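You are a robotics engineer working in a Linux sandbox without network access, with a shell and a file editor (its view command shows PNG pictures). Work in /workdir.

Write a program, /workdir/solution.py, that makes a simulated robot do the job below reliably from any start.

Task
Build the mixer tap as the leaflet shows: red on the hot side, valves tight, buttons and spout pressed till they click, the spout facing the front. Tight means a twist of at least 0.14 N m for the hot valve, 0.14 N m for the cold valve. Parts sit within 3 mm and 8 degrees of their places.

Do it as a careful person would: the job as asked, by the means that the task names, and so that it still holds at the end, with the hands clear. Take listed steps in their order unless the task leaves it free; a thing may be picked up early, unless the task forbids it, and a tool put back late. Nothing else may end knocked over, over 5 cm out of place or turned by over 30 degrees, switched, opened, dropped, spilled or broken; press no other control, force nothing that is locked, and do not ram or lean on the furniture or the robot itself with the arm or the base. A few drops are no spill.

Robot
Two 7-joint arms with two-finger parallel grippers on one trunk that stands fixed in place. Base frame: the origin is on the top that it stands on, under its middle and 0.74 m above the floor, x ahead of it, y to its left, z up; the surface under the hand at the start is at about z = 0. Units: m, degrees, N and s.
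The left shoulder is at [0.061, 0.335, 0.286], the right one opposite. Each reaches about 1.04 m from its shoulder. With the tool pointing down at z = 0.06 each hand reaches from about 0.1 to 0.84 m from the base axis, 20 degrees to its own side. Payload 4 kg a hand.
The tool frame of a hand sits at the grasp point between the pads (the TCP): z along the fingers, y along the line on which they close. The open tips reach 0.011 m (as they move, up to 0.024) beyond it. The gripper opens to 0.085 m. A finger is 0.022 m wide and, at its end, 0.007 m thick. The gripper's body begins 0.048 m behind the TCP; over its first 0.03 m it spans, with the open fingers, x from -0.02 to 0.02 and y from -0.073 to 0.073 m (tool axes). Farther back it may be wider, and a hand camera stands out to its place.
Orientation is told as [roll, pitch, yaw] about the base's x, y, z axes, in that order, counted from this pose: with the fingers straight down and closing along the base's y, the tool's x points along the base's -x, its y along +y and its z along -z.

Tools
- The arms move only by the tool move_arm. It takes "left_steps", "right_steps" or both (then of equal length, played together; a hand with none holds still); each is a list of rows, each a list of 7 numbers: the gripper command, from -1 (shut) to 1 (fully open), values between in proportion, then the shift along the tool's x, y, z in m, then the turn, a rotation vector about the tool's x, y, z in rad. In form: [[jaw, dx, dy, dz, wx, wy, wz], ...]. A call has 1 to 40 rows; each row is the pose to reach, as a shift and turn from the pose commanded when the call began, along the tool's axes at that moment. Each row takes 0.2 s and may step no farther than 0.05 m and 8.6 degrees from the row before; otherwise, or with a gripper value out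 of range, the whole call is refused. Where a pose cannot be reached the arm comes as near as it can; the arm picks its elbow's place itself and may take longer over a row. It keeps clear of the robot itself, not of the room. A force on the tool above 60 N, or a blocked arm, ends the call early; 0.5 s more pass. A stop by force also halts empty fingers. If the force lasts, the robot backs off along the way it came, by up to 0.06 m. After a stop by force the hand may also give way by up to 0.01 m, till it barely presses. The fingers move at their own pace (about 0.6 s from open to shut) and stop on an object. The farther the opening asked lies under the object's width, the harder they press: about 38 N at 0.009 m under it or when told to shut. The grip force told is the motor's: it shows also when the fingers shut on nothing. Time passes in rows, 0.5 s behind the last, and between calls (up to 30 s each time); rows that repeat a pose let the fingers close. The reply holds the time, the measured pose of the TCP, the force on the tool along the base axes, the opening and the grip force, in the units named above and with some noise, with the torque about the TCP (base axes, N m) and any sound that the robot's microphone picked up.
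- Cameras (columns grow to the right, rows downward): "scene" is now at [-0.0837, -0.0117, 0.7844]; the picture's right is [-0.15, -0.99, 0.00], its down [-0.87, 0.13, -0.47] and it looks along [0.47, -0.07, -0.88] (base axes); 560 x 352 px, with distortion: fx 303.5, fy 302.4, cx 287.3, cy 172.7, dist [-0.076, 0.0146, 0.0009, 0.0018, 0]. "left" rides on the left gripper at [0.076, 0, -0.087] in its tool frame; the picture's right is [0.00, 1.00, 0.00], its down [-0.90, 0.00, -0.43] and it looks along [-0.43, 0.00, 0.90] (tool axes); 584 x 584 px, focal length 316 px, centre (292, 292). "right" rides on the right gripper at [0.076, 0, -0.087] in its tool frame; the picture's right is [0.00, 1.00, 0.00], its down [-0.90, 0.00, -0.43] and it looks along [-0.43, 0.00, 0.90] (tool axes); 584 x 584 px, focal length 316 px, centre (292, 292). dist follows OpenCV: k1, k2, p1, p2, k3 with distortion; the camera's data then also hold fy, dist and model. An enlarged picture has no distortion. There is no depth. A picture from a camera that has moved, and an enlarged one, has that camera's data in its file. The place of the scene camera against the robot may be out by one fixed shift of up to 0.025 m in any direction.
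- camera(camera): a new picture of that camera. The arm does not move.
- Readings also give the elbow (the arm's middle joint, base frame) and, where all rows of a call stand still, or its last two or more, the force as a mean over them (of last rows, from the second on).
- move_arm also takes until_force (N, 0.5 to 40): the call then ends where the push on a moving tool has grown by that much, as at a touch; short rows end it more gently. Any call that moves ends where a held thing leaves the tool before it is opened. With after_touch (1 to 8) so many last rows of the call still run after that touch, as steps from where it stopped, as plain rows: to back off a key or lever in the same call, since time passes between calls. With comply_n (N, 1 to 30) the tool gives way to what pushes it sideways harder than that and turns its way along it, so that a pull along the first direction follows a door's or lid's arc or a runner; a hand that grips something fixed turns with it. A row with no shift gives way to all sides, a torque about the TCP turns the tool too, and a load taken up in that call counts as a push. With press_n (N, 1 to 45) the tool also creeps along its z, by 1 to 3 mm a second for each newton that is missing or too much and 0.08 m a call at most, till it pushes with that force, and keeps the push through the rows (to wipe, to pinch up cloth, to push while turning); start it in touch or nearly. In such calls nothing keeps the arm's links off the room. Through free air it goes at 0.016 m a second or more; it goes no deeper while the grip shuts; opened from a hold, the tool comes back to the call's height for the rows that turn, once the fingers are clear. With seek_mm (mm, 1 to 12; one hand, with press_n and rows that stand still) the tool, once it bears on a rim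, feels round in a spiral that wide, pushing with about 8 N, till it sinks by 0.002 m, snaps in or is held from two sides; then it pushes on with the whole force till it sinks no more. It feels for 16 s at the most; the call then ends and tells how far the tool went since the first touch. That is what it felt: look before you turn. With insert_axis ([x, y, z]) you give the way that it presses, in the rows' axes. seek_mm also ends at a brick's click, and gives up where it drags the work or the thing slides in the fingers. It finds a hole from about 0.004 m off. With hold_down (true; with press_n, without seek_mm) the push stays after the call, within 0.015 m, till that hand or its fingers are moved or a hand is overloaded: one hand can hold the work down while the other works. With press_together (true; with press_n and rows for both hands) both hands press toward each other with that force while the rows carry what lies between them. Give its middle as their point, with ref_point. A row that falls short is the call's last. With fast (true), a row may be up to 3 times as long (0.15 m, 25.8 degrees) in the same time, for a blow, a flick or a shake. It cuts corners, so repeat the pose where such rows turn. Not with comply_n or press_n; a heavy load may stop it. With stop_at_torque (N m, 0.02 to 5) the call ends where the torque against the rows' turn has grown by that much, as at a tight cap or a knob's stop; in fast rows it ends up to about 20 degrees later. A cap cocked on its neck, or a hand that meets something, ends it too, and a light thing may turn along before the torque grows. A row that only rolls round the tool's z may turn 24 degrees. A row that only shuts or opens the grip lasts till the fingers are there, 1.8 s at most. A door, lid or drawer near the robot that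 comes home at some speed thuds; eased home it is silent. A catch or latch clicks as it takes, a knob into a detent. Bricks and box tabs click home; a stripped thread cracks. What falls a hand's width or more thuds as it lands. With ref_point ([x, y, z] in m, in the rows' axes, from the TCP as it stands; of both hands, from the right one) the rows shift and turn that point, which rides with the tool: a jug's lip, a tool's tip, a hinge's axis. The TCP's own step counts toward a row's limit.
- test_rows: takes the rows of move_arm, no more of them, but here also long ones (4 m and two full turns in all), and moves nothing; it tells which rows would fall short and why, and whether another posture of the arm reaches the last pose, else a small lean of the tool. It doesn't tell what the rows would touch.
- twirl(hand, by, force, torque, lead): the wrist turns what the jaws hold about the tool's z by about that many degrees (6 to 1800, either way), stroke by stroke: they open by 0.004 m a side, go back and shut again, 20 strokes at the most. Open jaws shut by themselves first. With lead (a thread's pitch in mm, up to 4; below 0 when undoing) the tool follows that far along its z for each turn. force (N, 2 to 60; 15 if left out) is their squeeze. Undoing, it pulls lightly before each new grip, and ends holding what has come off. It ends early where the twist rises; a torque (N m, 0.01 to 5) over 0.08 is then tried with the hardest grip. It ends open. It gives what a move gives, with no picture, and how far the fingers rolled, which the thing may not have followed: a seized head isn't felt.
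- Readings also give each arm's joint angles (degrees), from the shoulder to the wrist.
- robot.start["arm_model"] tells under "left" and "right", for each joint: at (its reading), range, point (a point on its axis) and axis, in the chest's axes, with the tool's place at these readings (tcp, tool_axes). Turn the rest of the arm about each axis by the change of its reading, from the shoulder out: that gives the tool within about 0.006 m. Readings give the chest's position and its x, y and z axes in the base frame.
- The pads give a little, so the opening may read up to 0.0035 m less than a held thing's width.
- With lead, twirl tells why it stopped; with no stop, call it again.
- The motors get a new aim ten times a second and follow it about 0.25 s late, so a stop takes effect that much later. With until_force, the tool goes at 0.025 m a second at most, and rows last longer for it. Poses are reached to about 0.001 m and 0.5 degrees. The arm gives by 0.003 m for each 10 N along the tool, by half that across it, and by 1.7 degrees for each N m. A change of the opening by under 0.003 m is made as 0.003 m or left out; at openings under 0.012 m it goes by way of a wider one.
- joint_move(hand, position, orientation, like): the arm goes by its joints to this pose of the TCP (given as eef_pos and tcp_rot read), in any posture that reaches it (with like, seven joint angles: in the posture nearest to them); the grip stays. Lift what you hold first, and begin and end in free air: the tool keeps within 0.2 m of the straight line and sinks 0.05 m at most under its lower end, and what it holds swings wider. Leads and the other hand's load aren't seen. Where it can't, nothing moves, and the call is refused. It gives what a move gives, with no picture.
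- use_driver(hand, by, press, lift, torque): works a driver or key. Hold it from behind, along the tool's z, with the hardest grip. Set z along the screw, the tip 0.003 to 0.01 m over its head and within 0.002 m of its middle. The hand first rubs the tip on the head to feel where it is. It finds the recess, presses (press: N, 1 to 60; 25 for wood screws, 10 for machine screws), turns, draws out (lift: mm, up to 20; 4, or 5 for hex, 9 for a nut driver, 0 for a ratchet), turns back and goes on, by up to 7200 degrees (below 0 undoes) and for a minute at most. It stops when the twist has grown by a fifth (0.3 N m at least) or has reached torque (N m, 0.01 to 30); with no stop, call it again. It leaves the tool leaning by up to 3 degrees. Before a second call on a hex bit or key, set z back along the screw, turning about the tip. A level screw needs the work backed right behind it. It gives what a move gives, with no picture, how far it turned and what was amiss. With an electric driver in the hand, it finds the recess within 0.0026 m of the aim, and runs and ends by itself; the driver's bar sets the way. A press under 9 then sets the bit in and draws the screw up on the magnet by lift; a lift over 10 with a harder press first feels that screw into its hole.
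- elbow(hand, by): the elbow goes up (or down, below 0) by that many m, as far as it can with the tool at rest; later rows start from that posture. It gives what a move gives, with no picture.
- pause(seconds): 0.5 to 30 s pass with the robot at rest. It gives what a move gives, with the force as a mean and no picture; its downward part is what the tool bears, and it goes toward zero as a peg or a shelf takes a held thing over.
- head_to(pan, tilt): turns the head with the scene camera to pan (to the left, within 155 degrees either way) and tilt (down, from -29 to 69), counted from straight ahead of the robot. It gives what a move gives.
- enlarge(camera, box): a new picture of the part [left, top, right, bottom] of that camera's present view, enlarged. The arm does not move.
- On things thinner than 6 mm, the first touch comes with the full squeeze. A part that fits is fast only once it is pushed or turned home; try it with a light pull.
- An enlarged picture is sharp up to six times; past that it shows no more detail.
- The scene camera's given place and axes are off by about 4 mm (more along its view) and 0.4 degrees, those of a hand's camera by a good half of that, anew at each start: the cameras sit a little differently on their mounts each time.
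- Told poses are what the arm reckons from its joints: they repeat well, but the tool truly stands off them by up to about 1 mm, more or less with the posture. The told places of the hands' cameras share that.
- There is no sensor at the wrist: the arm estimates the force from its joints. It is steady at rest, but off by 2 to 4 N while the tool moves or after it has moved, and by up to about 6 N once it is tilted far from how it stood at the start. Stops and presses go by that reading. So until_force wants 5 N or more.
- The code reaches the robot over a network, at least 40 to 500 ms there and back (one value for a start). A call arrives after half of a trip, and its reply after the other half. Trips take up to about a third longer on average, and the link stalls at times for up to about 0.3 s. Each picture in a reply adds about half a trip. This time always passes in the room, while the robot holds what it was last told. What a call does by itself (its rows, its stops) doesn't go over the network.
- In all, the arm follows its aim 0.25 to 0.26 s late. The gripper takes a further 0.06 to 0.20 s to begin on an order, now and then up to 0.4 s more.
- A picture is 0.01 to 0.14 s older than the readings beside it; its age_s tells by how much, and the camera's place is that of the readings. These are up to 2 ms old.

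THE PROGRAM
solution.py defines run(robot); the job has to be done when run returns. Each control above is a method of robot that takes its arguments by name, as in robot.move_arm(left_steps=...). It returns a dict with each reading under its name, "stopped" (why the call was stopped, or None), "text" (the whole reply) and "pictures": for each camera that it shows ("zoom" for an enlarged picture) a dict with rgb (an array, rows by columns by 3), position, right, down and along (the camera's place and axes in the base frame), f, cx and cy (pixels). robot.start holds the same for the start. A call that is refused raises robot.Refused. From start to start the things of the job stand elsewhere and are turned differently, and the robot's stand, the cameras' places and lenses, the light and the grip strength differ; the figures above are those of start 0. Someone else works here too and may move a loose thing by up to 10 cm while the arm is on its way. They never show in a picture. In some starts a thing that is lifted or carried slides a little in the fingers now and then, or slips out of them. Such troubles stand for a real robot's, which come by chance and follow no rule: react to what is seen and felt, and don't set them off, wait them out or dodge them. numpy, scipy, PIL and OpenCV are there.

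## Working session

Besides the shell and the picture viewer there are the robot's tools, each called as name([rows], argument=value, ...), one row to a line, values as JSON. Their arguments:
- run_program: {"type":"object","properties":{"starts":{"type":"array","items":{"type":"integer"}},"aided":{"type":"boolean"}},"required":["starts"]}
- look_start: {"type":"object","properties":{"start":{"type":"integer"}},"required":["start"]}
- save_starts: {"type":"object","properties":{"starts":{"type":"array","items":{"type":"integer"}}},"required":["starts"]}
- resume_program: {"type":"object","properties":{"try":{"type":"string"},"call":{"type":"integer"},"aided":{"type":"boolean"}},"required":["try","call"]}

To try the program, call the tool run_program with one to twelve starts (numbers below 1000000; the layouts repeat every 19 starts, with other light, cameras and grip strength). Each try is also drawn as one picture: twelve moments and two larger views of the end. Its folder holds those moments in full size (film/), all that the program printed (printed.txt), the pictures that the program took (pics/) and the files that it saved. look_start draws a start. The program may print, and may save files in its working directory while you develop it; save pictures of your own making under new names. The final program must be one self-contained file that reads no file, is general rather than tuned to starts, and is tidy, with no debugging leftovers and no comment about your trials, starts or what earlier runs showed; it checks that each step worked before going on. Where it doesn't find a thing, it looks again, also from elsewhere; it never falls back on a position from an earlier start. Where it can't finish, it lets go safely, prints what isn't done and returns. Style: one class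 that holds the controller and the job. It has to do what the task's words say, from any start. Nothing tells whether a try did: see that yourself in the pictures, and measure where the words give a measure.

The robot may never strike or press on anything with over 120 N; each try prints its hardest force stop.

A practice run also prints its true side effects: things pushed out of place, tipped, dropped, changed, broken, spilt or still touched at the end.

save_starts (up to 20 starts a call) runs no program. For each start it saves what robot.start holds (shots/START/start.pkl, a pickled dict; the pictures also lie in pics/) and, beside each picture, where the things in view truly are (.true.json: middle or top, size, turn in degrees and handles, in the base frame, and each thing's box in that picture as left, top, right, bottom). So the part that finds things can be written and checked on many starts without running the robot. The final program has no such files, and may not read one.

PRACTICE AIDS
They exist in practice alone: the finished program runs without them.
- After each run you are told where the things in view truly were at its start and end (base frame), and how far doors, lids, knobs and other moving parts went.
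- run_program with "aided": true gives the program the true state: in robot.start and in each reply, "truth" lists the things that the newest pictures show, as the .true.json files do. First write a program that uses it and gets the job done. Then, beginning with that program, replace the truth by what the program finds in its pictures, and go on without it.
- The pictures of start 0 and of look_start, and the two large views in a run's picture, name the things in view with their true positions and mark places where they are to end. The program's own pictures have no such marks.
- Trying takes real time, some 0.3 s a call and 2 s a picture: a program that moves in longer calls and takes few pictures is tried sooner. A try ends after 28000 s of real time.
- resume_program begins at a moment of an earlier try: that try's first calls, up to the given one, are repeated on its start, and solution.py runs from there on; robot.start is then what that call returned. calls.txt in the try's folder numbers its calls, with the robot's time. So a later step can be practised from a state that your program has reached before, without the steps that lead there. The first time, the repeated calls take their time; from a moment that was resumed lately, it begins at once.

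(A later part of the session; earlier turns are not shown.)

run_program(starts=[4,5,6,7,17,18,35,88], aided=true)

```text
start 4: the program ran to its end; ended at 1790 s after 852 calls; force stops 0; side effects: none; picture: runs/023_start4/film.png
truly, at the start (base frame, m): fibre washer middle [0.24, 0.175, 0.023], turned -90.0 degrees; valve cover middle [0.405, 0.346, 0.031], turned 74.0 degrees; cross handle middle [0.317, 0.318, 0.021], turned -89.0 degrees; fibre washer middle [0.24, -0.195, 0.023], turned -90.0 degrees; valve cover middle [0.191, -0.369, 0.029], turned 40.0 degrees; cross handle middle [0.325, -0.321, 0.021], turned 150.0 degrees; spout ring middle [0.391, -0.153, 0.019], turned -135.0 degrees; hot valve middle [0.315, 0.175, 0.046], turned -90.0 degrees; hot button middle [0.419, 0.232, 0.018], turned 174.0 degrees; cold valve middle [0.315, -0.195, 0.046], turned -90.0 degrees; cold button middle [0.403, -0.281, 0.018], turned -90.0 degrees; spout middle [0.4, 0.037, 0.03], turned 20.0 degrees; tap leaflet middle [0.596, 0.046, 0.133], turned -91.0 degrees; tap parts board middle [0.325, -0.01, 0.014], turned -90.0 degrees; tap body middle [0.265, -0.01, 0.045], turned -90.0 degrees
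truly, at the end (base frame, m): fibre washer middle [0.265, 0.066, 0.068], turned 105.0 degrees; valve cover middle [0.266, 0.065, 0.072], turned -4.0 degrees; cross handle middle [0.265, 0.065, 0.104], turned 180.0 degrees; fibre washer middle [0.265, -0.086, 0.068], turned -90.0 degrees; valve cover middle [0.265, -0.087, 0.072], turned -102.0 degrees; cross handle middle [0.264, -0.087, 0.104], turned -90.0 degrees; spout ring middle [0.266, -0.01, 0.055], turned -90.0 degrees; hot valve middle [0.266, 0.066, 0.088], turned -90.0 degrees; hot button middle [0.266, 0.066, 0.12], turned 44.0 degrees; cold valve middle [0.265, -0.086, 0.088], turned -88.0 degrees; cold button middle [0.265, -0.086, 0.12], turned -45.0 degrees; spout middle [0.222, -0.011, 0.151], turned -90.0 degrees
DROP hot washer at [-12.2 131.1 129.9] tilt 42
hot washer: it was dropped on purpose
hot cover: it is not where it was expected
hot cover: it is not where it was expected
DROP cold cover at [ -37.8 -217.1  149.5] tilt 65
cold cover: it was dropped on purpose
cold cover: it is not where it was expected
DROP hot button at [ 76.7 159.4 140.3] tilt 69
hot button: it was dropped on purpose
hot button: it does not click in
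hot button: it does not click in
hot button: it does not come to lie so that it can be fitted
hot button: there is no way to grasp it
hot button: there is no way to grasp it
hot button: it cannot be set down as it is held
hot button: it cannot be set down as it is held
hot button: there is no way to grasp it
The tap is built.
[1790.1 c850 cpu324] end

start 5: the program ran to its end; ended at 1159 s after 543 calls; force stops 0; side effects: none; picture: runs/023_start5/film.png
truly, at the start (base frame, m): fibre washer middle [0.29, 0.225, 0.023], turned -90.0 degrees; valve cover middle [0.295, 0.315, 0.036], turned -90.0 degrees; cross handle middle [0.361, 0.373, 0.021], turned 4.0 degrees; fibre washer middle [0.29, -0.145, 0.023], turned -90.0 degrees; valve cover middle [0.286, -0.271, 0.036], turned 150.0 degrees; cross handle middle [0.399, -0.224, 0.021], turned -80.0 degrees; spout ring middle [0.412, -0.087, 0.019], turned -81.0 degrees; hot valve middle [0.365, 0.225, 0.046], turned -90.0 degrees; hot button middle [0.455, 0.3, 0.018], turned -90.0 degrees; cold valve middle [0.365, -0.145, 0.046], turned -90.0 degrees; cold button middle [0.455, -0.22, 0.018], turned -90.0 degrees; spout middle [0.45, 0.087, 0.03], turned 20.0 degrees; tap body middle [0.315, 0.04, 0.045], turned -90.0 degrees; tap parts board middle [0.375, 0.04, 0.014], turned -90.0 degrees; tap leaflet middle [0.641, 0.032, 0.133], turned -87.0 degrees
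truly, at the end (base frame, m): fibre washer middle [0.316, 0.116, 0.068], turned -105.0 degrees; valve cover middle [0.315, 0.115, 0.072], turned -91.0 degrees; cross handle middle [0.329, 0.277, 0.021], turned 132.0 degrees; valve cover middle [0.315, -0.037, 0.072], turned -166.0 degrees; cross handle middle [0.315, -0.037, 0.104], turned -90.0 degrees; spout ring middle [0.412, -0.087, 0.019], turned -81.0 degrees; hot valve middle [0.315, 0.116, 0.088], turned -151.0 degrees; hot button middle [0.455, 0.3, 0.018], turned -90.0 degrees; cold valve middle [0.315, -0.036, 0.088], turned -63.0 degrees; cold button middle [0.455, -0.22, 0.018], turned -90.0 degrees; spout middle [0.45, 0.087, 0.03], turned 19.0 degrees
DROP cold valve at [  29.9 -141.4  150. ] tilt 21
cold valve: it was dropped on purpose
cold valve: there is no free way for the arm
cold valve: it slipped out of the fingers
DROP hot handle at [ 22.8 204.5 149.8] tilt 80
hot handle: it was dropped on purpose
hot handle: it cannot be set down as it is held
hot handle: it cannot be set down as it is held
hot handle: it cannot be set down as it is held
hot handle: it cannot be set down as it is held
hot handle: it cannot be set down as it is held
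hot handle: it cannot be set down as it is held
hot handle: it cannot be set down as it is held
hot handle: it cannot be set down as it is held
hot handle: it cannot be set down as it is held
hot handle: it cannot be set down as it is held
hot handle: it cannot be set down as it is held
hot handle: it cannot be set down as it is held
hot handle: it cannot be set down as it is held
Not done: hot handle, hot button, cold button, ring, spout.
[1159.1 c543 cpu193] end

start 6: the program ran to its end; ended at 1066 s after 598 calls; force stops 0; side effects: none; picture: runs/023_start6/film.png
truly, at the start (base frame, m): fibre washer middle [0.29, 0.225, 0.023], turned -90.0 degrees; valve cover middle [0.295, 0.315, 0.036], turned -90.0 degrees; cross handle middle [0.375, 0.315, 0.021], turned -110.0 degrees; fibre washer middle [0.29, -0.145, 0.023], turned -90.0 degrees; valve cover middle [0.251, -0.322, 0.029], turned 96.0 degrees; cross handle middle [0.4, -0.28, 0.021], turned 137.0 degrees; spout ring middle [0.477, -0.058, 0.019], turned 142.0 degrees; hot valve middle [0.365, 0.225, 0.046], turned -90.0 degrees; hot button middle [0.463, 0.266, 0.018], turned -35.0 degrees; cold valve middle [0.365, -0.145, 0.046], turned -90.0 degrees; cold button middle [0.446, -0.199, 0.018], turned -146.0 degrees; spout middle [0.45, 0.087, 0.03], turned 20.0 degrees; tap leaflet middle [0.628, 0.036, 0.133], turned -91.0 degrees; tap body middle [0.315, 0.04, 0.045], turned -90.0 degrees; tap parts board middle [0.375, 0.04, 0.014], turned -90.0 degrees
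truly, at the end (base frame, m): fibre washer middle [0.315, 0.116, 0.068], turned -120.0 degrees; valve cover middle [0.295, 0.315, 0.036], turned -90.0 degrees; cross handle middle [0.375, 0.315, 0.021], turned -110.0 degrees; fibre washer middle [0.351, -0.431, 0.017], turned 90.0 degrees; valve cover middle [0.251, -0.322, 0.029], turned 96.0 degrees; cross handle middle [0.4, -0.28, 0.021], turned 137.0 degrees; spout ring middle [0.477, -0.058, 0.019], turned 143.0 degrees; hot valve middle [0.365, 0.225, 0.046], turned -90.0 degrees; hot button middle [0.463, 0.266, 0.018], turned -35.0 degrees; cold valve middle [0.365, -0.145, 0.046], turned -90.0 degrees; cold button middle [0.446, -0.199, 0.018], turned -146.0 degrees; spout middle [0.45, 0.087, 0.03], turned 20.0 degrees
DROP cold washer at [ -3.7 -92.2 140.3] tilt 7
cold washer: it was dropped on purpose
cold washer: it is not where it was expected
cold washer: it is not where it was expected
cold washer: it is nowhere to be seen
cold washer: it is not where it was expected
cold washer: there is no way to grasp it
cold washer: it is not where it was expected
cold washer: it is nowhere to be seen
cold washer: it is not where it was expected
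cold washer: it is not where it was expected
cold washer: it is nowhere to be seen
cold washer: it is not where it was expected
cold washer: it is not where it was expected
cold washer: it is nowhere to be seen
Not done: cold washer, cold valve, hot valve, hot cover, cold cover, cold handle, hot handle, hot button, cold button, ring, spout.
[1065.5 c598 cpu186] end

start 7: the program ran to its end; ended at 1325 s after 680 calls; force stops 0; side effects: none; picture: runs/023_start7/film.png
truly, at the start (base frame, m): fibre washer middle [0.29, 0.275, 0.023], turned -90.0 degrees; valve cover middle [0.295, 0.365, 0.036], turned -90.0 degrees; cross handle middle [0.372, 0.384, 0.021], turned -56.0 degrees; fibre washer middle [0.29, -0.095, 0.023], turned -90.0 degrees; valve cover middle [0.219, -0.224, 0.033], turned 42.0 degrees; cross handle middle [0.363, -0.218, 0.021], turned 171.0 degrees; spout ring middle [0.435, -0.087, 0.019], turned 178.0 degrees; hot valve middle [0.365, 0.275, 0.046], turned -90.0 degrees; hot button middle [0.469, 0.31, 0.018], turned 39.0 degrees; cold valve middle [0.365, -0.095, 0.046], turned -90.0 degrees; cold button middle [0.46, -0.141, 0.018], turned 90.0 degrees; spout middle [0.45, 0.137, 0.03], turned 20.0 degrees; tap leaflet middle [0.63, 0.16, 0.133], turned -92.0 degrees; tap body middle [0.315, 0.09, 0.045], turned -90.0 degrees; tap parts board middle [0.375, 0.09, 0.014], turned -90.0 degrees
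truly, at the end (base frame, m): fibre washer middle [0.314, 0.166, 0.068], turned -165.0 degrees; valve cover middle [0.315, 0.166, 0.072], turned -90.0 degrees; cross handle middle [0.315, 0.166, 0.104], turned -90.0 degrees; fibre washer middle [0.316, 0.014, 0.068], turned -90.0 degrees; valve cover middle [0.315, 0.015, 0.072], turned -43.0 degrees; cross handle middle [0.315, 0.013, 0.104], turned -94.0 degrees; spout ring middle [0.435, -0.087, 0.019], turned 178.0 degrees; hot valve middle [0.315, 0.166, 0.088], turned -155.0 degrees; hot button middle [0.315, 0.166, 0.12], turned 23.0 degrees; cold valve middle [0.315, 0.014, 0.088], turned -90.0 degrees; cold button middle [0.341, -0.015, 0.044], turned 79.0 degrees; spout middle [0.45, 0.137, 0.03], turned 19.0 degrees; tap leaflet middle [0.63, 0.16, 0.133], turned -92.0 degrees; tap body middle [0.315, 0.09, 0.045], turned -90.0 degrees; tap parts board middle [0.375, 0.09, 0.014], turned -90.0 degrees
DROP hot valve at [ 15.  108.4 160.3] tilt 10
hot valve: it was dropped on purpose
DROP cold handle at [   8.9 -122.3  169.8] tilt 30
cold handle: it was dropped on purpose
hot handle: it is not where it was expected
DROP cold button at [  28.1 -107.2  159.8] tilt 9
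cold button: it was dropped on purpose
cold button: it is nowhere to be seen
cold button: it does not sit on its place
cold button: there is no way to grasp it
cold button: it is nowhere to be seen
cold button: it does not sit on its place
cold button: there is no way to grasp it
cold button: there is no way to grasp it
cold button: it is nowhere to be seen
cold button: it does not sit on its place
cold button: there is no way to grasp it
cold button: there is no free way for the arm
cold button: it is nowhere to be seen
cold button: it does not sit on its place
Not done: cold button, ring, spout.
[1324.9 c680 cpu158] end

start 17: the program ran to its end; ended at 1292 s after 650 calls; force stops 0; side effects: none; picture: runs/023_start17/film.png
truly, at the start (base frame, m): fibre washer middle [0.29, 0.225, 0.023], turned -90.0 degrees; valve cover middle [0.493, 0.392, 0.03], turned 141.0 degrees; cross handle middle [0.311, 0.354, 0.021], turned 150.0 degrees; fibre washer middle [0.29, -0.145, 0.023], turned -90.0 degrees; valve cover middle [0.199, -0.165, 0.024], turned -20.0 degrees; cross handle middle [0.379, -0.312, 0.015], turned -73.0 degrees; spout ring middle [0.472, -0.151, 0.019], turned 8.0 degrees; hot valve middle [0.365, 0.225, 0.046], turned -90.0 degrees; hot button middle [0.442, 0.268, 0.018], turned -106.0 degrees; cold valve middle [0.365, -0.145, 0.046], turned -90.0 degrees; cold button middle [0.435, -0.221, 0.018], turned 82.0 degrees; spout middle [0.45, 0.087, 0.03], turned 20.0 degrees; tap body middle [0.315, 0.04, 0.045], turned -90.0 degrees; tap parts board middle [0.375, 0.04, 0.014], turned -90.0 degrees; tap leaflet middle [0.628, 0.092, 0.133], turned -87.0 degrees
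truly, at the end (base frame, m): fibre washer middle [0.315, 0.116, 0.068], turned -48.0 degrees; valve cover middle [0.316, -0.036, 0.072], turned 82.0 degrees; cross handle middle [0.316, 0.116, 0.104], turned 90.0 degrees; fibre washer middle [0.315, -0.037, 0.068], turned -90.0 degrees; valve cover middle [0.315, 0.116, 0.072], turned -100.0 degrees; cross handle middle [0.316, -0.036, 0.104], turned 0.0 degrees; spout ring middle [0.472, -0.151, 0.019], turned 8.0 degrees; hot valve middle [0.315, 0.116, 0.088], turned -90.0 degrees; hot button middle [0.315, 0.116, 0.12], turned -151.0 degrees; cold valve middle [0.315, -0.036, 0.088], turned -90.0 degrees; cold button middle [0.334, -0.388, 0.006], turned 21.0 degrees; spout middle [0.45, 0.087, 0.03], turned 19.0 degrees
DROP hot washer at [-21.  163.3  99.9] tilt 80
hot washer: it was dropped on purpose
DROP cold button at [  83.6 -205.3  100. ] tilt 89
cold button: it was dropped on purpose
cold button: it cannot be set down as it is held
cold button: it cannot be set down as it is held
cold button: there is no way to grasp it
cold button: it does not come to lie so that it can be fitted
cold button: there is no way to grasp it
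cold button: it cannot be set down as it is held
cold button: it cannot be set down as it is held
cold button: there is no way to grasp it
cold button: there is no way to grasp it
cold button: it cannot be set down as it is held
cold button: it cannot be set down as it is held
cold button: it does not come to lie so that it can be fitted
cold button: there is no way to grasp it
Not done: cold button, ring, spout.
[1291.4 c650 cpu145] end

start 18: the program ran to its end; ended at 1858 s after 895 calls; force stops 0; side effects: none; picture: runs/023_start18/film.png
truly, at the start (base frame, m): fibre washer middle [0.24, 0.175, 0.023], turned -90.0 degrees; valve cover middle [0.321, 0.299, 0.036], turned 25.0 degrees; cross handle middle [0.423, 0.314, 0.021], turned 70.0 degrees; fibre washer middle [0.24, -0.195, 0.023], turned -90.0 degrees; valve cover middle [0.237, -0.369, 0.03], turned 23.0 degrees; cross handle middle [0.385, -0.36, 0.016], turned 8.0 degrees; spout ring middle [0.421, -0.141, 0.019], turned 100.0 degrees; hot valve middle [0.315, 0.175, 0.046], turned -90.0 degrees; hot button middle [0.405, 0.25, 0.018], turned -90.0 degrees; cold valve middle [0.315, -0.195, 0.046], turned -90.0 degrees; cold button middle [0.405, -0.27, 0.018], turned -90.0 degrees; spout middle [0.4, 0.037, 0.03], turned 20.0 degrees; tap leaflet middle [0.591, -0.096, 0.133], turned -87.0 degrees; tap parts board middle [0.325, -0.01, 0.014], turned -90.0 degrees; tap body middle [0.265, -0.01, 0.045], turned -90.0 degrees
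truly, at the end (base frame, m): fibre washer middle [0.266, 0.065, 0.068], turned -120.0 degrees; valve cover middle [0.266, 0.067, 0.072], turned -20.0 degrees; cross handle middle [0.266, -0.086, 0.104], turned 0.0 degrees; fibre washer middle [0.266, -0.085, 0.068], turned -75.0 degrees; valve cover middle [0.266, -0.086, 0.072], turned 96.0 degrees; cross handle middle [0.266, 0.067, 0.104], turned -90.0 degrees; spout ring middle [0.265, -0.009, 0.055], turned 115.0 degrees; hot valve middle [0.265, 0.066, 0.088], turned -150.0 degrees; hot button middle [0.265, 0.066, 0.12], turned -105.0 degrees; cold valve middle [0.265, -0.086, 0.088], turned -163.0 degrees; cold button middle [0.265, -0.086, 0.12], turned -76.0 degrees; spout middle [0.222, -0.011, 0.151], turned -89.0 degrees; tap leaflet middle [0.591, -0.096, 0.133], turned -87.0 degrees
DROP cold valve at [  40.8 -163.3  120.1] tilt 59
cold valve: it was dropped on purpose
cold valve: the fingers met something
cold valve: the fingers met something
cold valve: the fingers met something
DROP cold handle at [  94.8 -295.5   99.7] tilt 59
cold handle: it was dropped on purpose
cold handle: the fingers met something
cold handle: it does not come up freely
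cold handle: it is not where it was expected
hot handle: it is not where it was expected
hot handle: it is nowhere to be seen
hot handle: it is not where it was expected
hot handle: it does not come to lie so that it can be fitted
DROP hot button at [ 55.6 149.9 149.8] tilt 19
hot button: it was dropped on purpose
The tap is built.
[1857.4 c895 cpu390] end

start 35: the program ran to its end; ended at 1466 s after 587 calls; force stops 0; side effects: none; picture: runs/023_start35/film.png
truly, at the start (base frame, m): fibre washer middle [0.24, 0.175, 0.023], turned -90.0 degrees; valve cover middle [0.512, 0.307, 0.023], turned -96.0 degrees; cross handle middle [0.312, 0.292, 0.021], turned -45.0 degrees; fibre washer middle [0.24, -0.195, 0.023], turned -90.0 degrees; valve cover middle [0.142, -0.298, 0.023], turned -83.0 degrees; cross handle middle [0.325, -0.285, 0.021], turned -70.0 degrees; spout ring middle [0.352, -0.133, 0.019], turned 180.0 degrees; hot valve middle [0.315, 0.175, 0.046], turned -90.0 degrees; hot button middle [0.405, 0.25, 0.018], turned -90.0 degrees; cold valve middle [0.315, -0.195, 0.046], turned -90.0 degrees; cold button middle [0.405, -0.27, 0.018], turned -90.0 degrees; spout middle [0.4, 0.037, 0.03], turned 20.0 degrees; tap leaflet middle [0.585, -0.058, 0.133], turned -93.0 degrees; tap parts board middle [0.325, -0.01, 0.014], turned -90.0 degrees; tap body middle [0.265, -0.01, 0.045], turned -90.0 degrees
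truly, at the end (base frame, m): valve cover middle [0.265, 0.067, 0.072], turned 108.0 degrees; cross handle middle [0.312, 0.292, 0.021], turned -45.0 degrees; fibre washer middle [0.266, -0.086, 0.068], turned -75.0 degrees; valve cover middle [0.233, 0.476, 0.024], turned 7.0 degrees; cross handle middle [0.325, -0.285, 0.021], turned -70.0 degrees; spout ring middle [0.376, -0.195, 0.019], turned 175.0 degrees; hot valve middle [0.265, 0.066, 0.088], turned -150.0 degrees; hot button middle [0.405, 0.25, 0.018], turned -90.0 degrees; cold valve middle [0.265, -0.086, 0.088], turned -29.0 degrees; cold button middle [0.405, -0.27, 0.018], turned -90.0 degrees; spout middle [0.4, 0.037, 0.03], turned 19.0 degrees
cold cover: there is no free way for the arm
cold cover: there is no free way for the arm
cold cover: there is no free way for the arm
cold cover: there is no free way for the arm
cold cover: it slipped out of the fingers
cold cover: there is no free way for the arm
cold cover: it cannot be set down as it is held
cold cover: it does not come to lie so that it can be fitted
cold cover: it slipped out of the fingers
cold cover: there is no free way for the arm
cold cover: there is no free way for the arm
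cold cover: it is nowhere to be seen
cold cover: it is not where it was expected
cold cover: there is no free way for the arm
clearing the hands: it slipped out of the fingers
Not done: cold cover, cold handle, hot handle, hot button, cold button, ring, spout.
[1466.2 c584 cpu278] end

start 88: the program ran to its end; ended at 1194 s after 613 calls; force stops 0; side effects: none; picture: runs/023_start88/film.png
truly, at the start (base frame, m): fibre washer middle [0.24, 0.125, 0.023], turned -90.0 degrees; valve cover middle [0.283, 0.209, 0.036], turned -176.0 degrees; cross handle middle [0.395, 0.267, 0.021], turned 45.0 degrees; fibre washer middle [0.24, -0.245, 0.023], turned -90.0 degrees; valve cover middle [0.174, -0.311, 0.03], turned -25.0 degrees; cross handle middle [0.42, -0.389, 0.021], turned -94.0 degrees; spout ring middle [0.446, -0.234, 0.019], turned -175.0 degrees; hot valve middle [0.315, 0.125, 0.046], turned -90.0 degrees; hot button middle [0.398, 0.18, 0.018], turned 100.0 degrees; cold valve middle [0.315, -0.245, 0.046], turned -90.0 degrees; cold button middle [0.405, -0.32, 0.018], turned -90.0 degrees; spout middle [0.4, -0.013, 0.03], turned 20.0 degrees; tap leaflet middle [0.6, -0.044, 0.133], turned -91.0 degrees; tap parts board middle [0.325, -0.06, 0.014], turned -90.0 degrees; tap body middle [0.265, -0.06, 0.045], turned -90.0 degrees
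truly, at the end (base frame, m): fibre washer middle [0.264, 0.017, 0.068], turned -90.0 degrees; valve cover middle [0.264, 0.016, 0.072], turned 154.0 degrees; cross handle middle [0.395, 0.267, 0.021], turned 45.0 degrees; fibre washer middle [0.264, -0.135, 0.068], turned -41.0 degrees; valve cover middle [0.169, 0.022, 0.023], turned -117.0 degrees; cross handle middle [0.42, -0.389, 0.021], turned -94.0 degrees; spout ring middle [0.446, -0.234, 0.019], turned -175.0 degrees; hot valve middle [0.264, 0.016, 0.088], turned -89.0 degrees; hot button middle [0.398, 0.18, 0.018], turned 100.0 degrees; cold valve middle [0.264, -0.136, 0.088], turned -90.0 degrees; cold button middle [0.405, -0.32, 0.018], turned -90.0 degrees; spout middle [0.4, -0.013, 0.03], turned 19.0 degrees
hot washer: it slipped out of the fingers
cold cover: it slipped out of the fingers
cold cover: it is not where it was expected
cold cover: it is nowhere to be seen
cold cover: it is not where it was expected
cold cover: it is not where it was expected
cold cover: it is not where it was expected
cold cover: it is not where it was expected
cold cover: it is not where it was expected
cold cover: it is nowhere to be seen
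cold cover: it is not where it was expected
cold cover: it is not where it was expected
cold cover: it is nowhere to be seen
cold cover: it is not where it was expected
cold cover: it is not where it was expected
Not done: cold cover, cold handle, hot handle, hot button, cold button, ring, spout.
[1193.5 c613 cpu168] end
```

```bash
cd /workdir; ls runs | tail -22; grep -v '^        feel' runs/023_start88/log.txt | sed -n '/== cold cover/,$p' | cut -c1-210 | head -120
```

```text
020_start6
020_start7
021_start19
021_start20
021_start24
021_start25
021_start26
021_start27
021_start28
021_start30
021_start31
021_start35
021_start36
021_start37
023_start17
023_start18
023_start35
023_start4
023_start5
023_start6
023_start7
023_start88
[ 555.6 c216 cpu28] == cold cover
      look#71x1 cover seen 0.76 [ 180.  -310.7    8.1] t17.9 h-155 | err [-1.3  0.4  0.5] true tilt 19 yaw -25.0
      look#72x1 cover seen 0.54 [ 180.2 -310.1    7. ] t19.8 h-155 | err [-1.7  0.8 -0.9] true tilt 19 yaw -25.0
      look#72x2 cover seen 0.47 [ 180.  -310.6    7.5] t18.3 h-155 | err [-1.3  0.3 -0.2] true tilt 19 yaw -25.0
[ 584.5 c228 cpu29] grasped cover right lean 55 cost 82.5 opening 0.0465 tool [ 178.1 -314.4   42.6] t38.5 h163
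      hold#73 moved 0.4 seen [0.53, 0.41, 0.32, 0.36, 0.46] d [-0.  -0.1  0.1] tilt 0.4 spin 0.0 | err [-1.1  0.8  0.4] true tilt 19 yaw -25.0
cold cover: it slipped out of the fingers
[ 590.8 c232 cpu29] dump 10 call < call < swing < travel < carry_to < insert < insert < install < install < attempt
[ 594.1 c234 cpu29] == cold cover
[ 600.1 c248 cpu39] search
      look#87x1 cover seen 0.24 [ 231.6 -229.7   28.6] t75.4 h84 | err [ -29.9 -223.1  -37.5] true tilt 0 yaw 154.0
      look#88x1 cover seen 0.17 [ 215.5 -228.3   22.6] t42.6 h16 | err [ -32.9 -241.1  -32.1] true tilt 0 yaw 154.0
      look#89x1 cover seen 0.18 [ 213.5 -215.5   31. ] t31.3 h-52 | err [ -43.4 -241.4  -20.9] true tilt 0 yaw 154.0
cold cover: it is not where it was expected
[ 629.0 c257 cpu40] dump 7 locate < locate < take < fetch < install < install < attempt
[ 629.0 c257 cpu40] == cold cover
[ 632.6 c271 cpu50] search
[ 652.1 c274 cpu51] search
[ 660.7 c278 cpu52] search
[ 668.1 c282 cpu53] search
[ 675.6 c286 cpu54] search
[ 683.6 c290 cpu55] search
[ 691.9 c294 cpu56] search
[ 699.5 c298 cpu57] search
[ 707.0 c302 cpu58] search
[ 715.5 c306 cpu60] search
[ 722.9 c310 cpu61] search
[ 730.7 c314 cpu62] search
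[ 738.0 c318 cpu63] search
cold cover: it is nowhere to be seen
[ 738.0 c318 cpu63] dump 5 part_for < fetch < install < install < attempt
[ 738.0 c318 cpu63] == cold cover
      look#115x1 cover seen 0.29 [ 260.9 -138.5   35.5] t0.0 h5 | err [  -3.1 -154.5  -13. ] true tilt 0 yaw 154.0
      look#116x1 cover seen 0.34 [ 260.2 -134.6   37.9] t0.0 h0 | err [  -3.8 -150.6  -10.6] true tilt 0 yaw 154.0
      look#117x1 cover seen 0.27 [ 264.3 -139.5   47.9] t9.3 h5 | err [   0.7 -151.7   -0.9] true tilt 0 yaw 154.0
cold cover: it is not where it was expected
[ 751.7 c327 cpu63] dump 6 locate < locate < inspect < install < install < attempt
[ 751.7 c327 cpu63] == cold cover
[ 755.1 c341 cpu71] search
      look#131x1 cover seen 0.25 [ 235.4 -230.6   38.2] t97.3 h94 | err [ -30.2 -223.4  -36.8] true tilt 0 yaw 154.0
      look#132x1 cover seen 0.19 [ 205.9 -247.6   21.7] t34.2 h26 | err [ -46.3 -257.7  -30.9] true tilt 0 yaw 154.0
      look#133x1 cover seen 0.18 [ 238.1 -210.    16. ] t7.6 h0 | err [ -27.1 -228.9  -32.7] true tilt 0 yaw 154.0
cold cover: it is not where it was expected
[ 781.2 c350 cpu72] dump 7 locate < locate < take < fetch < install < install < attempt
[ 781.2 c350 cpu72] == cold cover
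[ 785.1 c364 cpu80] search
[ 802.4 c367 cpu81] search
[ 810.1 c371 cpu82] search
      look#149x1 cover seen 0.32 [259.3 -73.2  77.5] t88.3 h91 | err [ -5.  -65.7   6.3] true tilt 0 yaw 154.0
      look#150x1 cover seen 0.30 [285.9 -85.6  83.4] t97.4 h92 | err [ 21.3 -78.3   8.3] true tilt 0 yaw 154.0
      look#151x1 cover seen 0.29 [282.3 -33.9  77.9] t89.8 h-102 | err [ 13.4 -72.9   5.9] true tilt 0 yaw 154.0
cold cover: it is not where it was expected
[ 824.1 c380 cpu83] dump 7 locate < locate < take < fetch < install < install < attempt
[ 824.1 c380 cpu83] == cold cover
[ 828.4 c394 cpu91] search
      look#165x1 cover seen 0.18 [208.1 106.2  24.3] t31.9 h26 | err [49.6 90.8 21.2] true tilt 90 yaw -117.0
      look#166x1 cover seen 0.17 [230.4  97.   30.8] t41.5 h39 | err [-23.4  92.7 -23.6] true tilt 0 yaw 154.0
      look#167x1 cover seen 0.19 [216.5  91.   24.5] t25.5 h27 | err [-39.4  81.1 -26.3] true tilt 0 yaw 154.0
cold cover: it is not where it was expected
[ 855.2 c403 cpu92] dump 7 locate < locate < take < fetch < install < install < attempt
[ 855.2 c403 cpu92] == cold cover
[ 859.4 c417 cpu100] search
      look#181x1 cover seen 0.17 [301.6 118.7  58.8] t178.8 h-92 | err [ 37.9 102.3 -36.7] true tilt 0 yaw 154.0
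      look#182x1 cover seen 0.18 [263.9  90.2  49.6] t93.5 h94 | err [ -1.5  97.6 -23.8] true tilt 0 yaw 154.0
      look#183x1 cover seen 0.11 [315.9 148.   14.5] t0.0 h-0 | err [ 52. 132. -34.] true tilt 0 yaw 154.0
cold cover: it is not where it was expected
[ 887.3 c426 cpu101] dump 7 locate < locate < take < fetch < install < install < attempt
[ 887.3 c426 cpu101] == cold cover
[ 892.0 c440 cpu111] search
[ 911.1 c443 cpu112] search
[ 918.6 c447 cpu113] search
[ 926.0 c451 cpu115] search
[ 934.1 c455 cpu116] search
[ 942.1 c459 cpu117] search
[ 950.6 c463 cpu118] search
[ 958.1 c467 cpu119] search
[ 964.9 c471 cpu119] search
[ 972.3 c475 cpu120] search
[ 979.5 c479 cpu121] search
[ 986.2 c483 cpu122] search
[ 992.7 c487 cpu123] search
cold cover: it is nowhere to be seen
[ 992.7 c487 cpu123] dump 5 part_for < fetch < install < install < attempt
[ 992.7 c487 cpu123] == cold cover
      look#209x1 cover seen 0.29 [ 260.8 -138.7   35.3] t0.0 h5 | err [  -3.2 -154.7  -13.2] true tilt 0 yaw 154.0
      look#210x1 cover seen 0.33 [ 260.1 -133.7   39.3] t0.0 h0 | err [  -3.9 -149.7   -9.2] true tilt 0 yaw 154.0
      look#211x1 cover seen 0.28 [ 249.8 -146.7   49.2] t33.3 h51 | err [  -5.2 -153.4   -3.1] true tilt 0 yaw 154.0
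cold cover: it is not where it was expected
[1006.6 c496 cpu124] dump 6 locate < locate < inspect < install < install < attempt
[1006.6 c496 cpu124] == cold cover
[1010.0 c510 cpu131] search
      look#225x1 cover seen 0.25 [ 234.9 -230.8   36.6] t95.2 h94 | err [ -30.6 -223.4  -37.5] true tilt 0 yaw 154.0
      look#226x1 cover seen 0.19 [ 212.4 -220.3   24.5] t32.2 h-52 | err [ -44.6 -246.7  -27.6] true tilt 0 yaw 154.0
      look#227x1 cover seen 0.13 [ 234.4 -210.    21. ] t0.0 h0 | err [ -29.6 -226.   -27.5] true tilt 0 yaw 154.0
cold cover: it is not where it was expected
[1035.2 c519 cpu132] dump 7 locate < locate < take < fetch < install < install < attempt
[1035.2 c519 cpu132] == cold cover
[1039.2 c533 cpu140] search
[1056.2 c536 cpu141] search
[1064.0 c540 cpu142] search
[1071.9 c544 cpu144] search
[1079.5 c548 cpu144] search
[1087.3 c552 cpu145] search
[1095.6 c556 cpu146] search
[1103.4 c560 cpu147] search
[1111.1 c564 cpu149] search
[1119.6 c568 cpu150] search
[1127.4 c572 cpu151] search
[1134.3 c576 cpu152] search
[1140.8 c580 cpu153] search
cold cover: it is nowhere to be seen
[1140.8 c580 cpu153] dump 5 part_for < fetch < install < install < attempt
[1140.8 c580 cpu153] == cold cover
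      look#253x1 cover seen 0.28 [ 260.8 -138.6   35.5] t0.0 h5 | err [  -3.2 -154.6  -13. ] true tilt 0 yaw 154.0
      look#254x1 cover seen 0.31 [ 260.2 -132.7   44.4] t0.0 h0 | err [  -3.7 -148.7   -4.1] true tilt 0 yaw 154.0
      look#255x1 cover seen 0.28 [ 248.9 -147.9   49.3] t35.2 h51 | err [  -5.7 -154.1   -3.5] true tilt 0 yaw 154.0
cold cover: it is not where it was expected
[1154.6 c589 cpu153] dump 6 locate < locate < inspect < install < install < attempt
[1154.6 c589 cpu153] == cold cover
[1158.1 c603 cpu167] search
```

```bash
cd /workdir; grep -v '^        feel' runs/023_start35/log.txt | sed -n '/== hot cover/,$p' | cut -c1-210 | head -150
```

```text
[ 477.0 c168 cpu17] == hot cover
      look#50x1 cover seen 0.26 [512.8 311.    7.5] t0.0 h0 | err [0.8 4.  8. ] true tilt 90 yaw -96.0
      look#51x1 cover seen 0.49 [488.8 308.9  21.3] t89.1 h-5 | err [ 0.2 -0.3 -1.3] true tilt 90 yaw -96.0
      look#52x1 cover seen 0.70 [489.4 308.3  23.2] t89.2 h-6 | err [ 0.8 -1.   0.5] true tilt 90 yaw -96.0
      look#52x2 cover seen 0.69 [489.1 308.5  23.1] t89.5 h-6 | err [ 0.5 -0.8  0.2] true tilt 90 yaw -96.0
[ 503.4 c183 cpu20] grasped cover left lean 80 cost 120.0 opening 0.0465 tool [518.9 302.6  34.7] t17.4 h176
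      hold#53 moved 0.9 seen [0.71, 0.7, 0.7, 0.7, 0.26] d [0.1 0.8 0. ] tilt 0.2 spin 0.0 | err [ 0.7 -1.6 -0.7] true tilt 90 yaw -96.0
[ 512.2 c188 cpu20] REFUSED joint_move it found no way there; nothing moved
[ 518.2 c190 cpu20] REFUSED joint_move it found no way there; nothing moved
[ 518.2 c190 cpu20] REFUSED joint_move it found no way there; nothing moved
      hold#54 moved 4.3 seen [0.76, 0.76, 0.76, 0.33, 0.24] d [-3.3 -0.6 -1. ] tilt 1.8 spin 0.0 | err [ 0.9 -0.5 -2.1] true tilt 1 yaw 107.0
      hold#55 moved 0.4 seen [0.76, 0.76, 0.76, 0.26, 0.28] d [0.3 0.2 0.1] tilt 0.1 spin -0.0 | err [ 0.5  0.4 -1. ] true tilt 1 yaw 107.0
      place#56 [0.0] [0. 0.]
      gap 92.2 [1.1 7.9] [-0.5, -2.5, -2.3]
      hold#57 moved 0.5 seen [0.7, 0.69, 0.24, 0.69, 0.28] d [ 0.2 -0.3  0.3] tilt 0.3 spin 0.0 | err [ 0.6 -0.4 -1.3] true tilt 1 yaw 107.0
      gap -3.8 [-0.3 -0.2] [-2.9, -0.8, 0.5]
      look#58x1 cover seen 0.67 [265.6  67.   47.4] t0.0 h0 | err [ 0.6 -0.  -1.1] true tilt 0 yaw 108.0
[ 546.3 c208 cpu21]    done hot cover [ 0.2  1.4 -0.8] t0.0 h0
[ 546.3 c208 cpu21] == cold cover
      look#59x1 cover seen 0.54 [ 165.  -296.1   23.6] t90.3 h-173 | err [-0.4 -0.8  0.5] true tilt 90 yaw -83.0
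      look#60x1 cover seen 0.57 [ 166.2 -295.5   23.5] t90.3 h-173 | err [ 0.9 -0.3  0.4] true tilt 90 yaw -83.0
      look#61x1 cover seen 0.64 [ 165.3 -296.6   23. ] t90.9 h-173 | err [ 0.  -1.5 -0.4] true tilt 90 yaw -83.0
      look#61x2 cover seen 0.67 [ 166.2 -296.1   23.2] t90.3 h-173 | err [ 0.9 -0.7  0.1] true tilt 90 yaw -83.0
[ 611.6 c226 cpu42] grasped cover left lean 135 cost 135.0 opening 0.0469 tool [ 146.7 -297.1   31.1] t46.7 h-180
      hold#62 moved 1.4 seen [0.75, 0.51, 0.55, 0.55, 0.54] d [0.7 1.  0. ] tilt 0.5 spin -0.0 | err [ 2.8 -0.6 -0.2] true tilt 90 yaw -83.0
[ 615.0 c229 cpu43] set_down
      hold#63 moved 0.7 seen [0.78, 0.58, 0.55, 0.62, 0.57] d [-0.5 -0.1 -0.2] tilt 0.4 spin 0.0 | err [ 2.1 -0.6 -0.1] true tilt 89 yaw -83.0
      gap 140.5 [-24.6   6.7] [1.5, -2.1, -1.3]
      look#64x1 cover seen 0.58 [299.  436.2  21. ] t85.4 h178 | err [ 1.6 -0.9 -0.1] true tilt 90 yaw 88.0
      look#65x1 cover seen 0.59 [297.7 436.5  21.6] t89.3 h178 | err [ 0.3 -0.7 -1.1] true tilt 90 yaw 88.0
      look#66x1 cover seen 0.62 [297.6 436.6  22.8] t89.3 h178 | err [ 0.1 -0.5  0.1] true tilt 90 yaw 88.0
      look#66x2 cover seen 0.60 [296.7 435.9  23.7] t89.3 h178 | err [-0.7 -1.2  1. ] true tilt 90 yaw 88.0
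      look#67x1 cover seen 0.63 [297.1 436.4  22.5] t89.3 h178 | err [-0.3 -0.8 -0.2] true tilt 90 yaw 88.0
      look#67x3 cover seen 0.59 [297.1 436.1  23. ] t89.3 h177 | err [-0.4 -1.   0.3] true tilt 90 yaw 88.0
[ 673.8 c256 cpu48] grasped cover right lean 80 cost 145.0 opening 0.0469 tool [265.7 429.   37.7] t31.3 h-5
      hold#68 moved 1.0 seen [0.68, 0.68, 0.68, 0.68, 0.68] d [0.2 0.8 0.4] tilt 0.2 spin 0.0 | err [-0.5 -0.1  0.4] true tilt 90 yaw 87.0
cold cover: there is no free way for the arm
[ 677.2 c259 cpu54] dump 7 travel < carry_to < insert < insert < install < install < attempt
[ 689.8 c260 cpu55] == cold cover
cold cover: there is no free way for the arm
[ 689.8 c260 cpu63] dump 7 travel < carry_to < insert < insert < install < install < attempt
[ 711.1 c266 cpu63] == cold cover
      look#69x1 cover seen 0.51 [298.3 432.9  22.5] t90.3 h176 | err [ 0.8 -0.8 -0.6] true tilt 90 yaw 87.0
      look#70x1 cover seen 0.53 [297.2 434.8  20.6] t87.6 h178 | err [-0.2  0.5 -1.4] true tilt 90 yaw 87.0
      look#71x1 cover seen 0.59 [297.7 433.1  23.1] t89.3 h177 | err [ 0.2 -0.6  0.4] true tilt 90 yaw 87.0
      look#71x2 cover seen 0.59 [297.6 433.1  23.3] t89.4 h177 | err [ 0.1 -0.6  0.5] true tilt 90 yaw 87.0
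[ 751.1 c283 cpu69] grasped cover right lean 80 cost 145.0 opening 0.0469 tool [265.6 426.1  37.8] t31.9 h-6
      hold#72 moved 1.2 seen [0.68, 0.68, 0.68, 0.68, 0.67] d [0.5 0.4 0.9] tilt 0.3 spin 0.0 | err [-0.2 -0.3 -0.4] true tilt 90 yaw 87.0
cold cover: there is no free way for the arm
[ 754.6 c286 cpu77] dump 7 travel < carry_to < insert < insert < install < install < attempt
[ 768.6 c287 cpu77] == cold cover
cold cover: there is no free way for the arm
[ 768.6 c287 cpu83] dump 7 travel < carry_to < insert < insert < install < install < attempt
[ 788.3 c293 cpu83] == cold cover
      look#73x1 cover seen 0.53 [298.1 430.7  21.9] t89.9 h176 | err [ 0.7 -0.8 -1.1] true tilt 90 yaw 86.0
      look#74x1 cover seen 0.53 [297.4 432.5  20.2] t87.4 h177 | err [-0.1  0.5 -1.8] true tilt 90 yaw 86.0
      look#75x1 cover seen 0.68 [297.9 430.6  22.9] t90.7 h177 | err [ 0.4 -1.3 -0.4] true tilt 90 yaw 86.0
      look#75x2 cover seen 0.67 [298.3 430.5  23.3] t90.7 h176 | err [ 0.9 -1.  -0. ] true tilt 90 yaw 86.0
[ 840.3 c309 cpu98] grasped cover left lean 115 cost 135.0 opening 0.0458 tool [274.8 432.   33.6] t24.2 h176
      hold#76 moved 0.5 seen [0.66, 0.65, 0.38, 0.37, 0.42] d [ 0.1  0.3 -0. ] tilt 0.6 spin -0.0 | err [ 0.6 -1.3 -0.5] true tilt 90 yaw 86.0
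[ 843.8 c312 cpu98] set_down
      hold#77 moved 0.3 seen [0.66, 0.67, 0.38, 0.36, 0.68] d [-0.1  0.1 -0.1] tilt 0.3 spin 0.0 | err [ 0.6 -1.7  0.2] true tilt 90 yaw 88.0
      gap 140.5 [-32.1   0.5] [0.5, -3.8, -3.1]
cold cover: it slipped out of the fingers
[ 848.2 c315 cpu98] dump 12 call < call < play < play < slide < move_over < set_down < set_down < fetch < install < install < attempt
[ 851.3 c317 cpu98] == cold cover
[ 856.3 c331 cpu107] search
[ 874.5 c334 cpu108] search
[ 882.5 c338 cpu110] search
[ 890.5 c342 cpu111] search
[ 897.6 c346 cpu112] search
[ 904.8 c350 cpu113] search
[ 912.5 c354 cpu114] search
[ 919.9 c358 cpu115] search
      look#98x1 cover seen 0.46 [257.5 427.4  22.9] t91.0 h176 | err [ 1.  -0.  -0.5] true tilt 90 yaw 87.0
      look#99x1 cover seen 0.63 [257.  427.   23.3] t90.3 h176 | err [ 0.5 -0.3  0.2] true tilt 90 yaw 87.0
      look#99x2 cover seen 0.62 [257.4 427.1  23.5] t90.6 h176 | err [ 1.  -0.4  0.3] true tilt 90 yaw 87.0
[ 952.6 c368 cpu129] grasped cover left lean 125 cost 135.0 opening 0.0469 tool [236.7 430.3  32.8] t37.1 h171
      hold#100 moved 2.4 seen [0.69, 0.52, 0.58, 0.39, 0.69] d [0.7 0.8 0.3] tilt 2.3 spin -0.0 | err [ 1.8 -0.6 -0. ] true tilt 90 yaw 85.0
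[ 956.1 c371 cpu129] set_down
cold cover: there is no free way for the arm
[ 956.1 c371 cpu133] dump 8 travel < carry_to < set_down < set_down < fetch < install < install < attempt
[ 966.4 c372 cpu133] == cold cover
cold cover: it cannot be set down as it is held
[ 966.4 c372 cpu133] dump 6 carry_to < insert < insert < install < install < attempt
[ 979.6 c378 cpu133] == cold cover
      look#101x1 cover seen 0.66 [257.8 425.4  23.3] t90.0 h176 | err [ 1.4 -0.8  0.3] true tilt 90 yaw 86.0
      look#102x1 cover seen 0.59 [256.7 424.9  22.7] t89.9 h176 | err [ 0.3 -1.4 -0.3] true tilt 90 yaw 86.0
      look#102x2 cover seen 0.53 [257.1 425.3  22.8] t89.9 h176 | err [ 0.6 -1.1 -0.2] true tilt 90 yaw 86.0
[1005.9 c388 cpu144] grasped cover left lean 135 cost 135.0 opening 0.0458 tool [237.3 426.9  30.7] t45.0 h176
      hold#103 moved 1.2 seen [0.75, 0.53, 0.51, 0.54, 0.52] d [ 0.6  0.4 -0.3] tilt 1.1 spin -0.0 | err [ 1.1 -1.4 -0.8] true tilt 90 yaw 86.0
[1009.4 c391 cpu144] set_down
      hold#104 moved 1.4 seen [0.73, 0.52, 0.46, 0.67, 0.59] d [-0.8 -0.8 -0.5] tilt 0.5 spin 0.0 | err [ 1.7 -1.1 -0.2] true tilt 89 yaw 89.0
      gap 141.1 [-24.9   1.3] [-0.6, -1.6, -2.5]
      look#105x1 cover seen 0.67 [297.6 429.6  22.4] t90.0 h-179 | err [ 0.1 -0.7 -0.6] true tilt 90 yaw 90.0
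      look#106x1 cover seen 0.54 [296.8 430.6  20.8] t89.0 h-179 | err [-0.7  0.3 -1.8] true tilt 90 yaw 90.0
      look#107x1 cover seen 0.65 [297.7 429.5  22.7] t90.3 h-179 | err [ 0.2 -1.  -0.4] true tilt 90 yaw 90.0
      look#107x2 cover seen 0.64 [298.  429.5  22.9] t90.1 h-179 | err [ 0.5 -0.8 -0.1] true tilt 90 yaw 90.0
[1077.4 c413 cpu163] grasped cover left lean 115 cost 135.0 opening 0.0458 tool [274.  429.5  33.5] t25.0 h-179
      hold#108 moved 0.5 seen [0.67, 0.67, 0.43, 0.35, 0.37] d [ 0.   0.2 -0.3] tilt 0.4 spin -0.0 | err [ 1.6 -1.3 -0.2] true tilt 90 yaw 91.0
[1080.7 c416 cpu163] set_down
      hold#109 moved 0.8 seen [0.68, 0.69, 0.42, 0.44, 0.69] d [-0.3 -0.3 -0.6] tilt 0.3 spin -0.0 | err [ 0.7 -1.2  0.3] true tilt 90 yaw 90.0
      gap 140.7 [-31.9   0.2] [1.5, -2.2, -4.1]
cold cover: it does not come to lie so that it can be fitted
[1098.2 c423 cpu163] dump 4 fetch < install < install < attempt
[1098.2 c423 cpu163] == cold cover
      look#110x1 cover seen 0.58 [298.9 429.3  23.8] t90.6 h180 | err [ 0.4 -0.8  0.6] true tilt 90 yaw 90.0
      look#111x1 cover seen 0.53 [297.8 430.9  20.9] t88.6 h-179 | err [-0.7  0.6 -1.6] true tilt 90 yaw 90.0
      look#112x1 cover seen 0.66 [298.6 429.2  22.9] t90.3 h-179 | err [ 0.1 -1.1 -0.3] true tilt 90 yaw 90.0
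      look#112x2 cover seen 0.64 [298.7 429.2  22.9] t90.5 h-180 | err [ 0.2 -0.8 -0.3] true tilt 90 yaw 90.0
[1146.5 c438 cpu180] grasped cover left lean 115 cost 135.0 opening 0.0458 tool [275.4 428.9  32.6] t24.2 h-180
cold cover: it slipped out of the fingers
[1149.4 c440 cpu180] dump 10 call < call < play < play < slide < lift < fetch < install < install < attempt
[1152.5 c442 cpu180] == cold cover
[1157.1 c456 cpu193] search
      look#126x1 cover seen 0.52 [287.4 428.   22.8] t90.7 h177 | err [ 0.9 -0.6 -0.5] true tilt 90 yaw 87.0
      look#127x1 cover seen 0.53 [287.2 429.4  19.9] t89.5 h177 | err [ 0.8  0.8 -2.9] true tilt 90 yaw 87.0
      look#128x1 cover seen 0.65 [287.1 427.8  22.7] t90.2 h177 | err [ 0.6 -1.1 -0.4] true tilt 90 yaw 87.0
      look#128x2 cover seen 0.63 [287.3 427.8  22.9] t90.3 h176 | err [ 0.8 -0.8 -0.3] true tilt 90 yaw 87.0
cold cover: there is no free way for the arm
[1230.5 c470 cpu216] dump 6 travel < take < fetch < install < install < attempt
[1230.5 c470 cpu216] == cold cover
cold cover: there is no free way for the arm
[1230.5 c470 cpu219] dump 6 travel < take < fetch < install < install < attempt
[1230.5 c470 cpu219] == cold cover
[1230.5 c483 cpu230] search
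[1256.2 c486 cpu232] search
[1264.0 c490 cpu233] search
[1271.5 c494 cpu234] search
[1279.3 c498 cpu236] search
[1287.8 c502 cpu237] search
[1296.0 c506 cpu238] search
[1303.1 c510 cpu240] search
[1309.9 c514 cpu241] search
[1316.9 c518 cpu242] search
[1324.4 c522 cpu242] search
[1330.9 c526 cpu243] search
[1337.2 c530 cpu244] search
cold cover: it is nowhere to be seen
[1337.2 c530 cpu244] dump 5 part_for < fetch < install < install < attempt
[1337.2 c530 cpu244] == cold cover
      look#154x1 cover seen 0.33 [261.5 -85.2  42.8] t0.0 h-1 | err [  -3.5 -152.2   -5.7] true tilt 0 yaw 108.0
      look#155x1 cover seen 0.30 [265.2 -92.9  42. ] t6.6 h-0 | err [   0.9 -157.3   -6.7] true tilt 0 yaw 108.0
      look#156x1 cover seen 0.30 [268.  -91.8  48.9] t0.0 h0 | err [   3.  -158.8    0.4] true tilt 0 yaw 108.0
cold cover: it is not where it was expected
[1351.0 c539 cpu245] dump 6 locate < locate < inspect < install < install < attempt
[1351.0 c539 cpu245] == cold cover
[1355.1 c553 cpu253] search
      look#170x1 cover seen 0.48 [287.5 427.8  23.1] t91.1 h177 | err [ 1.  -0.8 -0.3] true tilt 90 yaw 87.0
      look#171x1 cover seen 0.51 [286.2 429.7  20.1] t87.5 h178 | err [-0.2  0.5 -1.9] true tilt 90 yaw 87.0
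```

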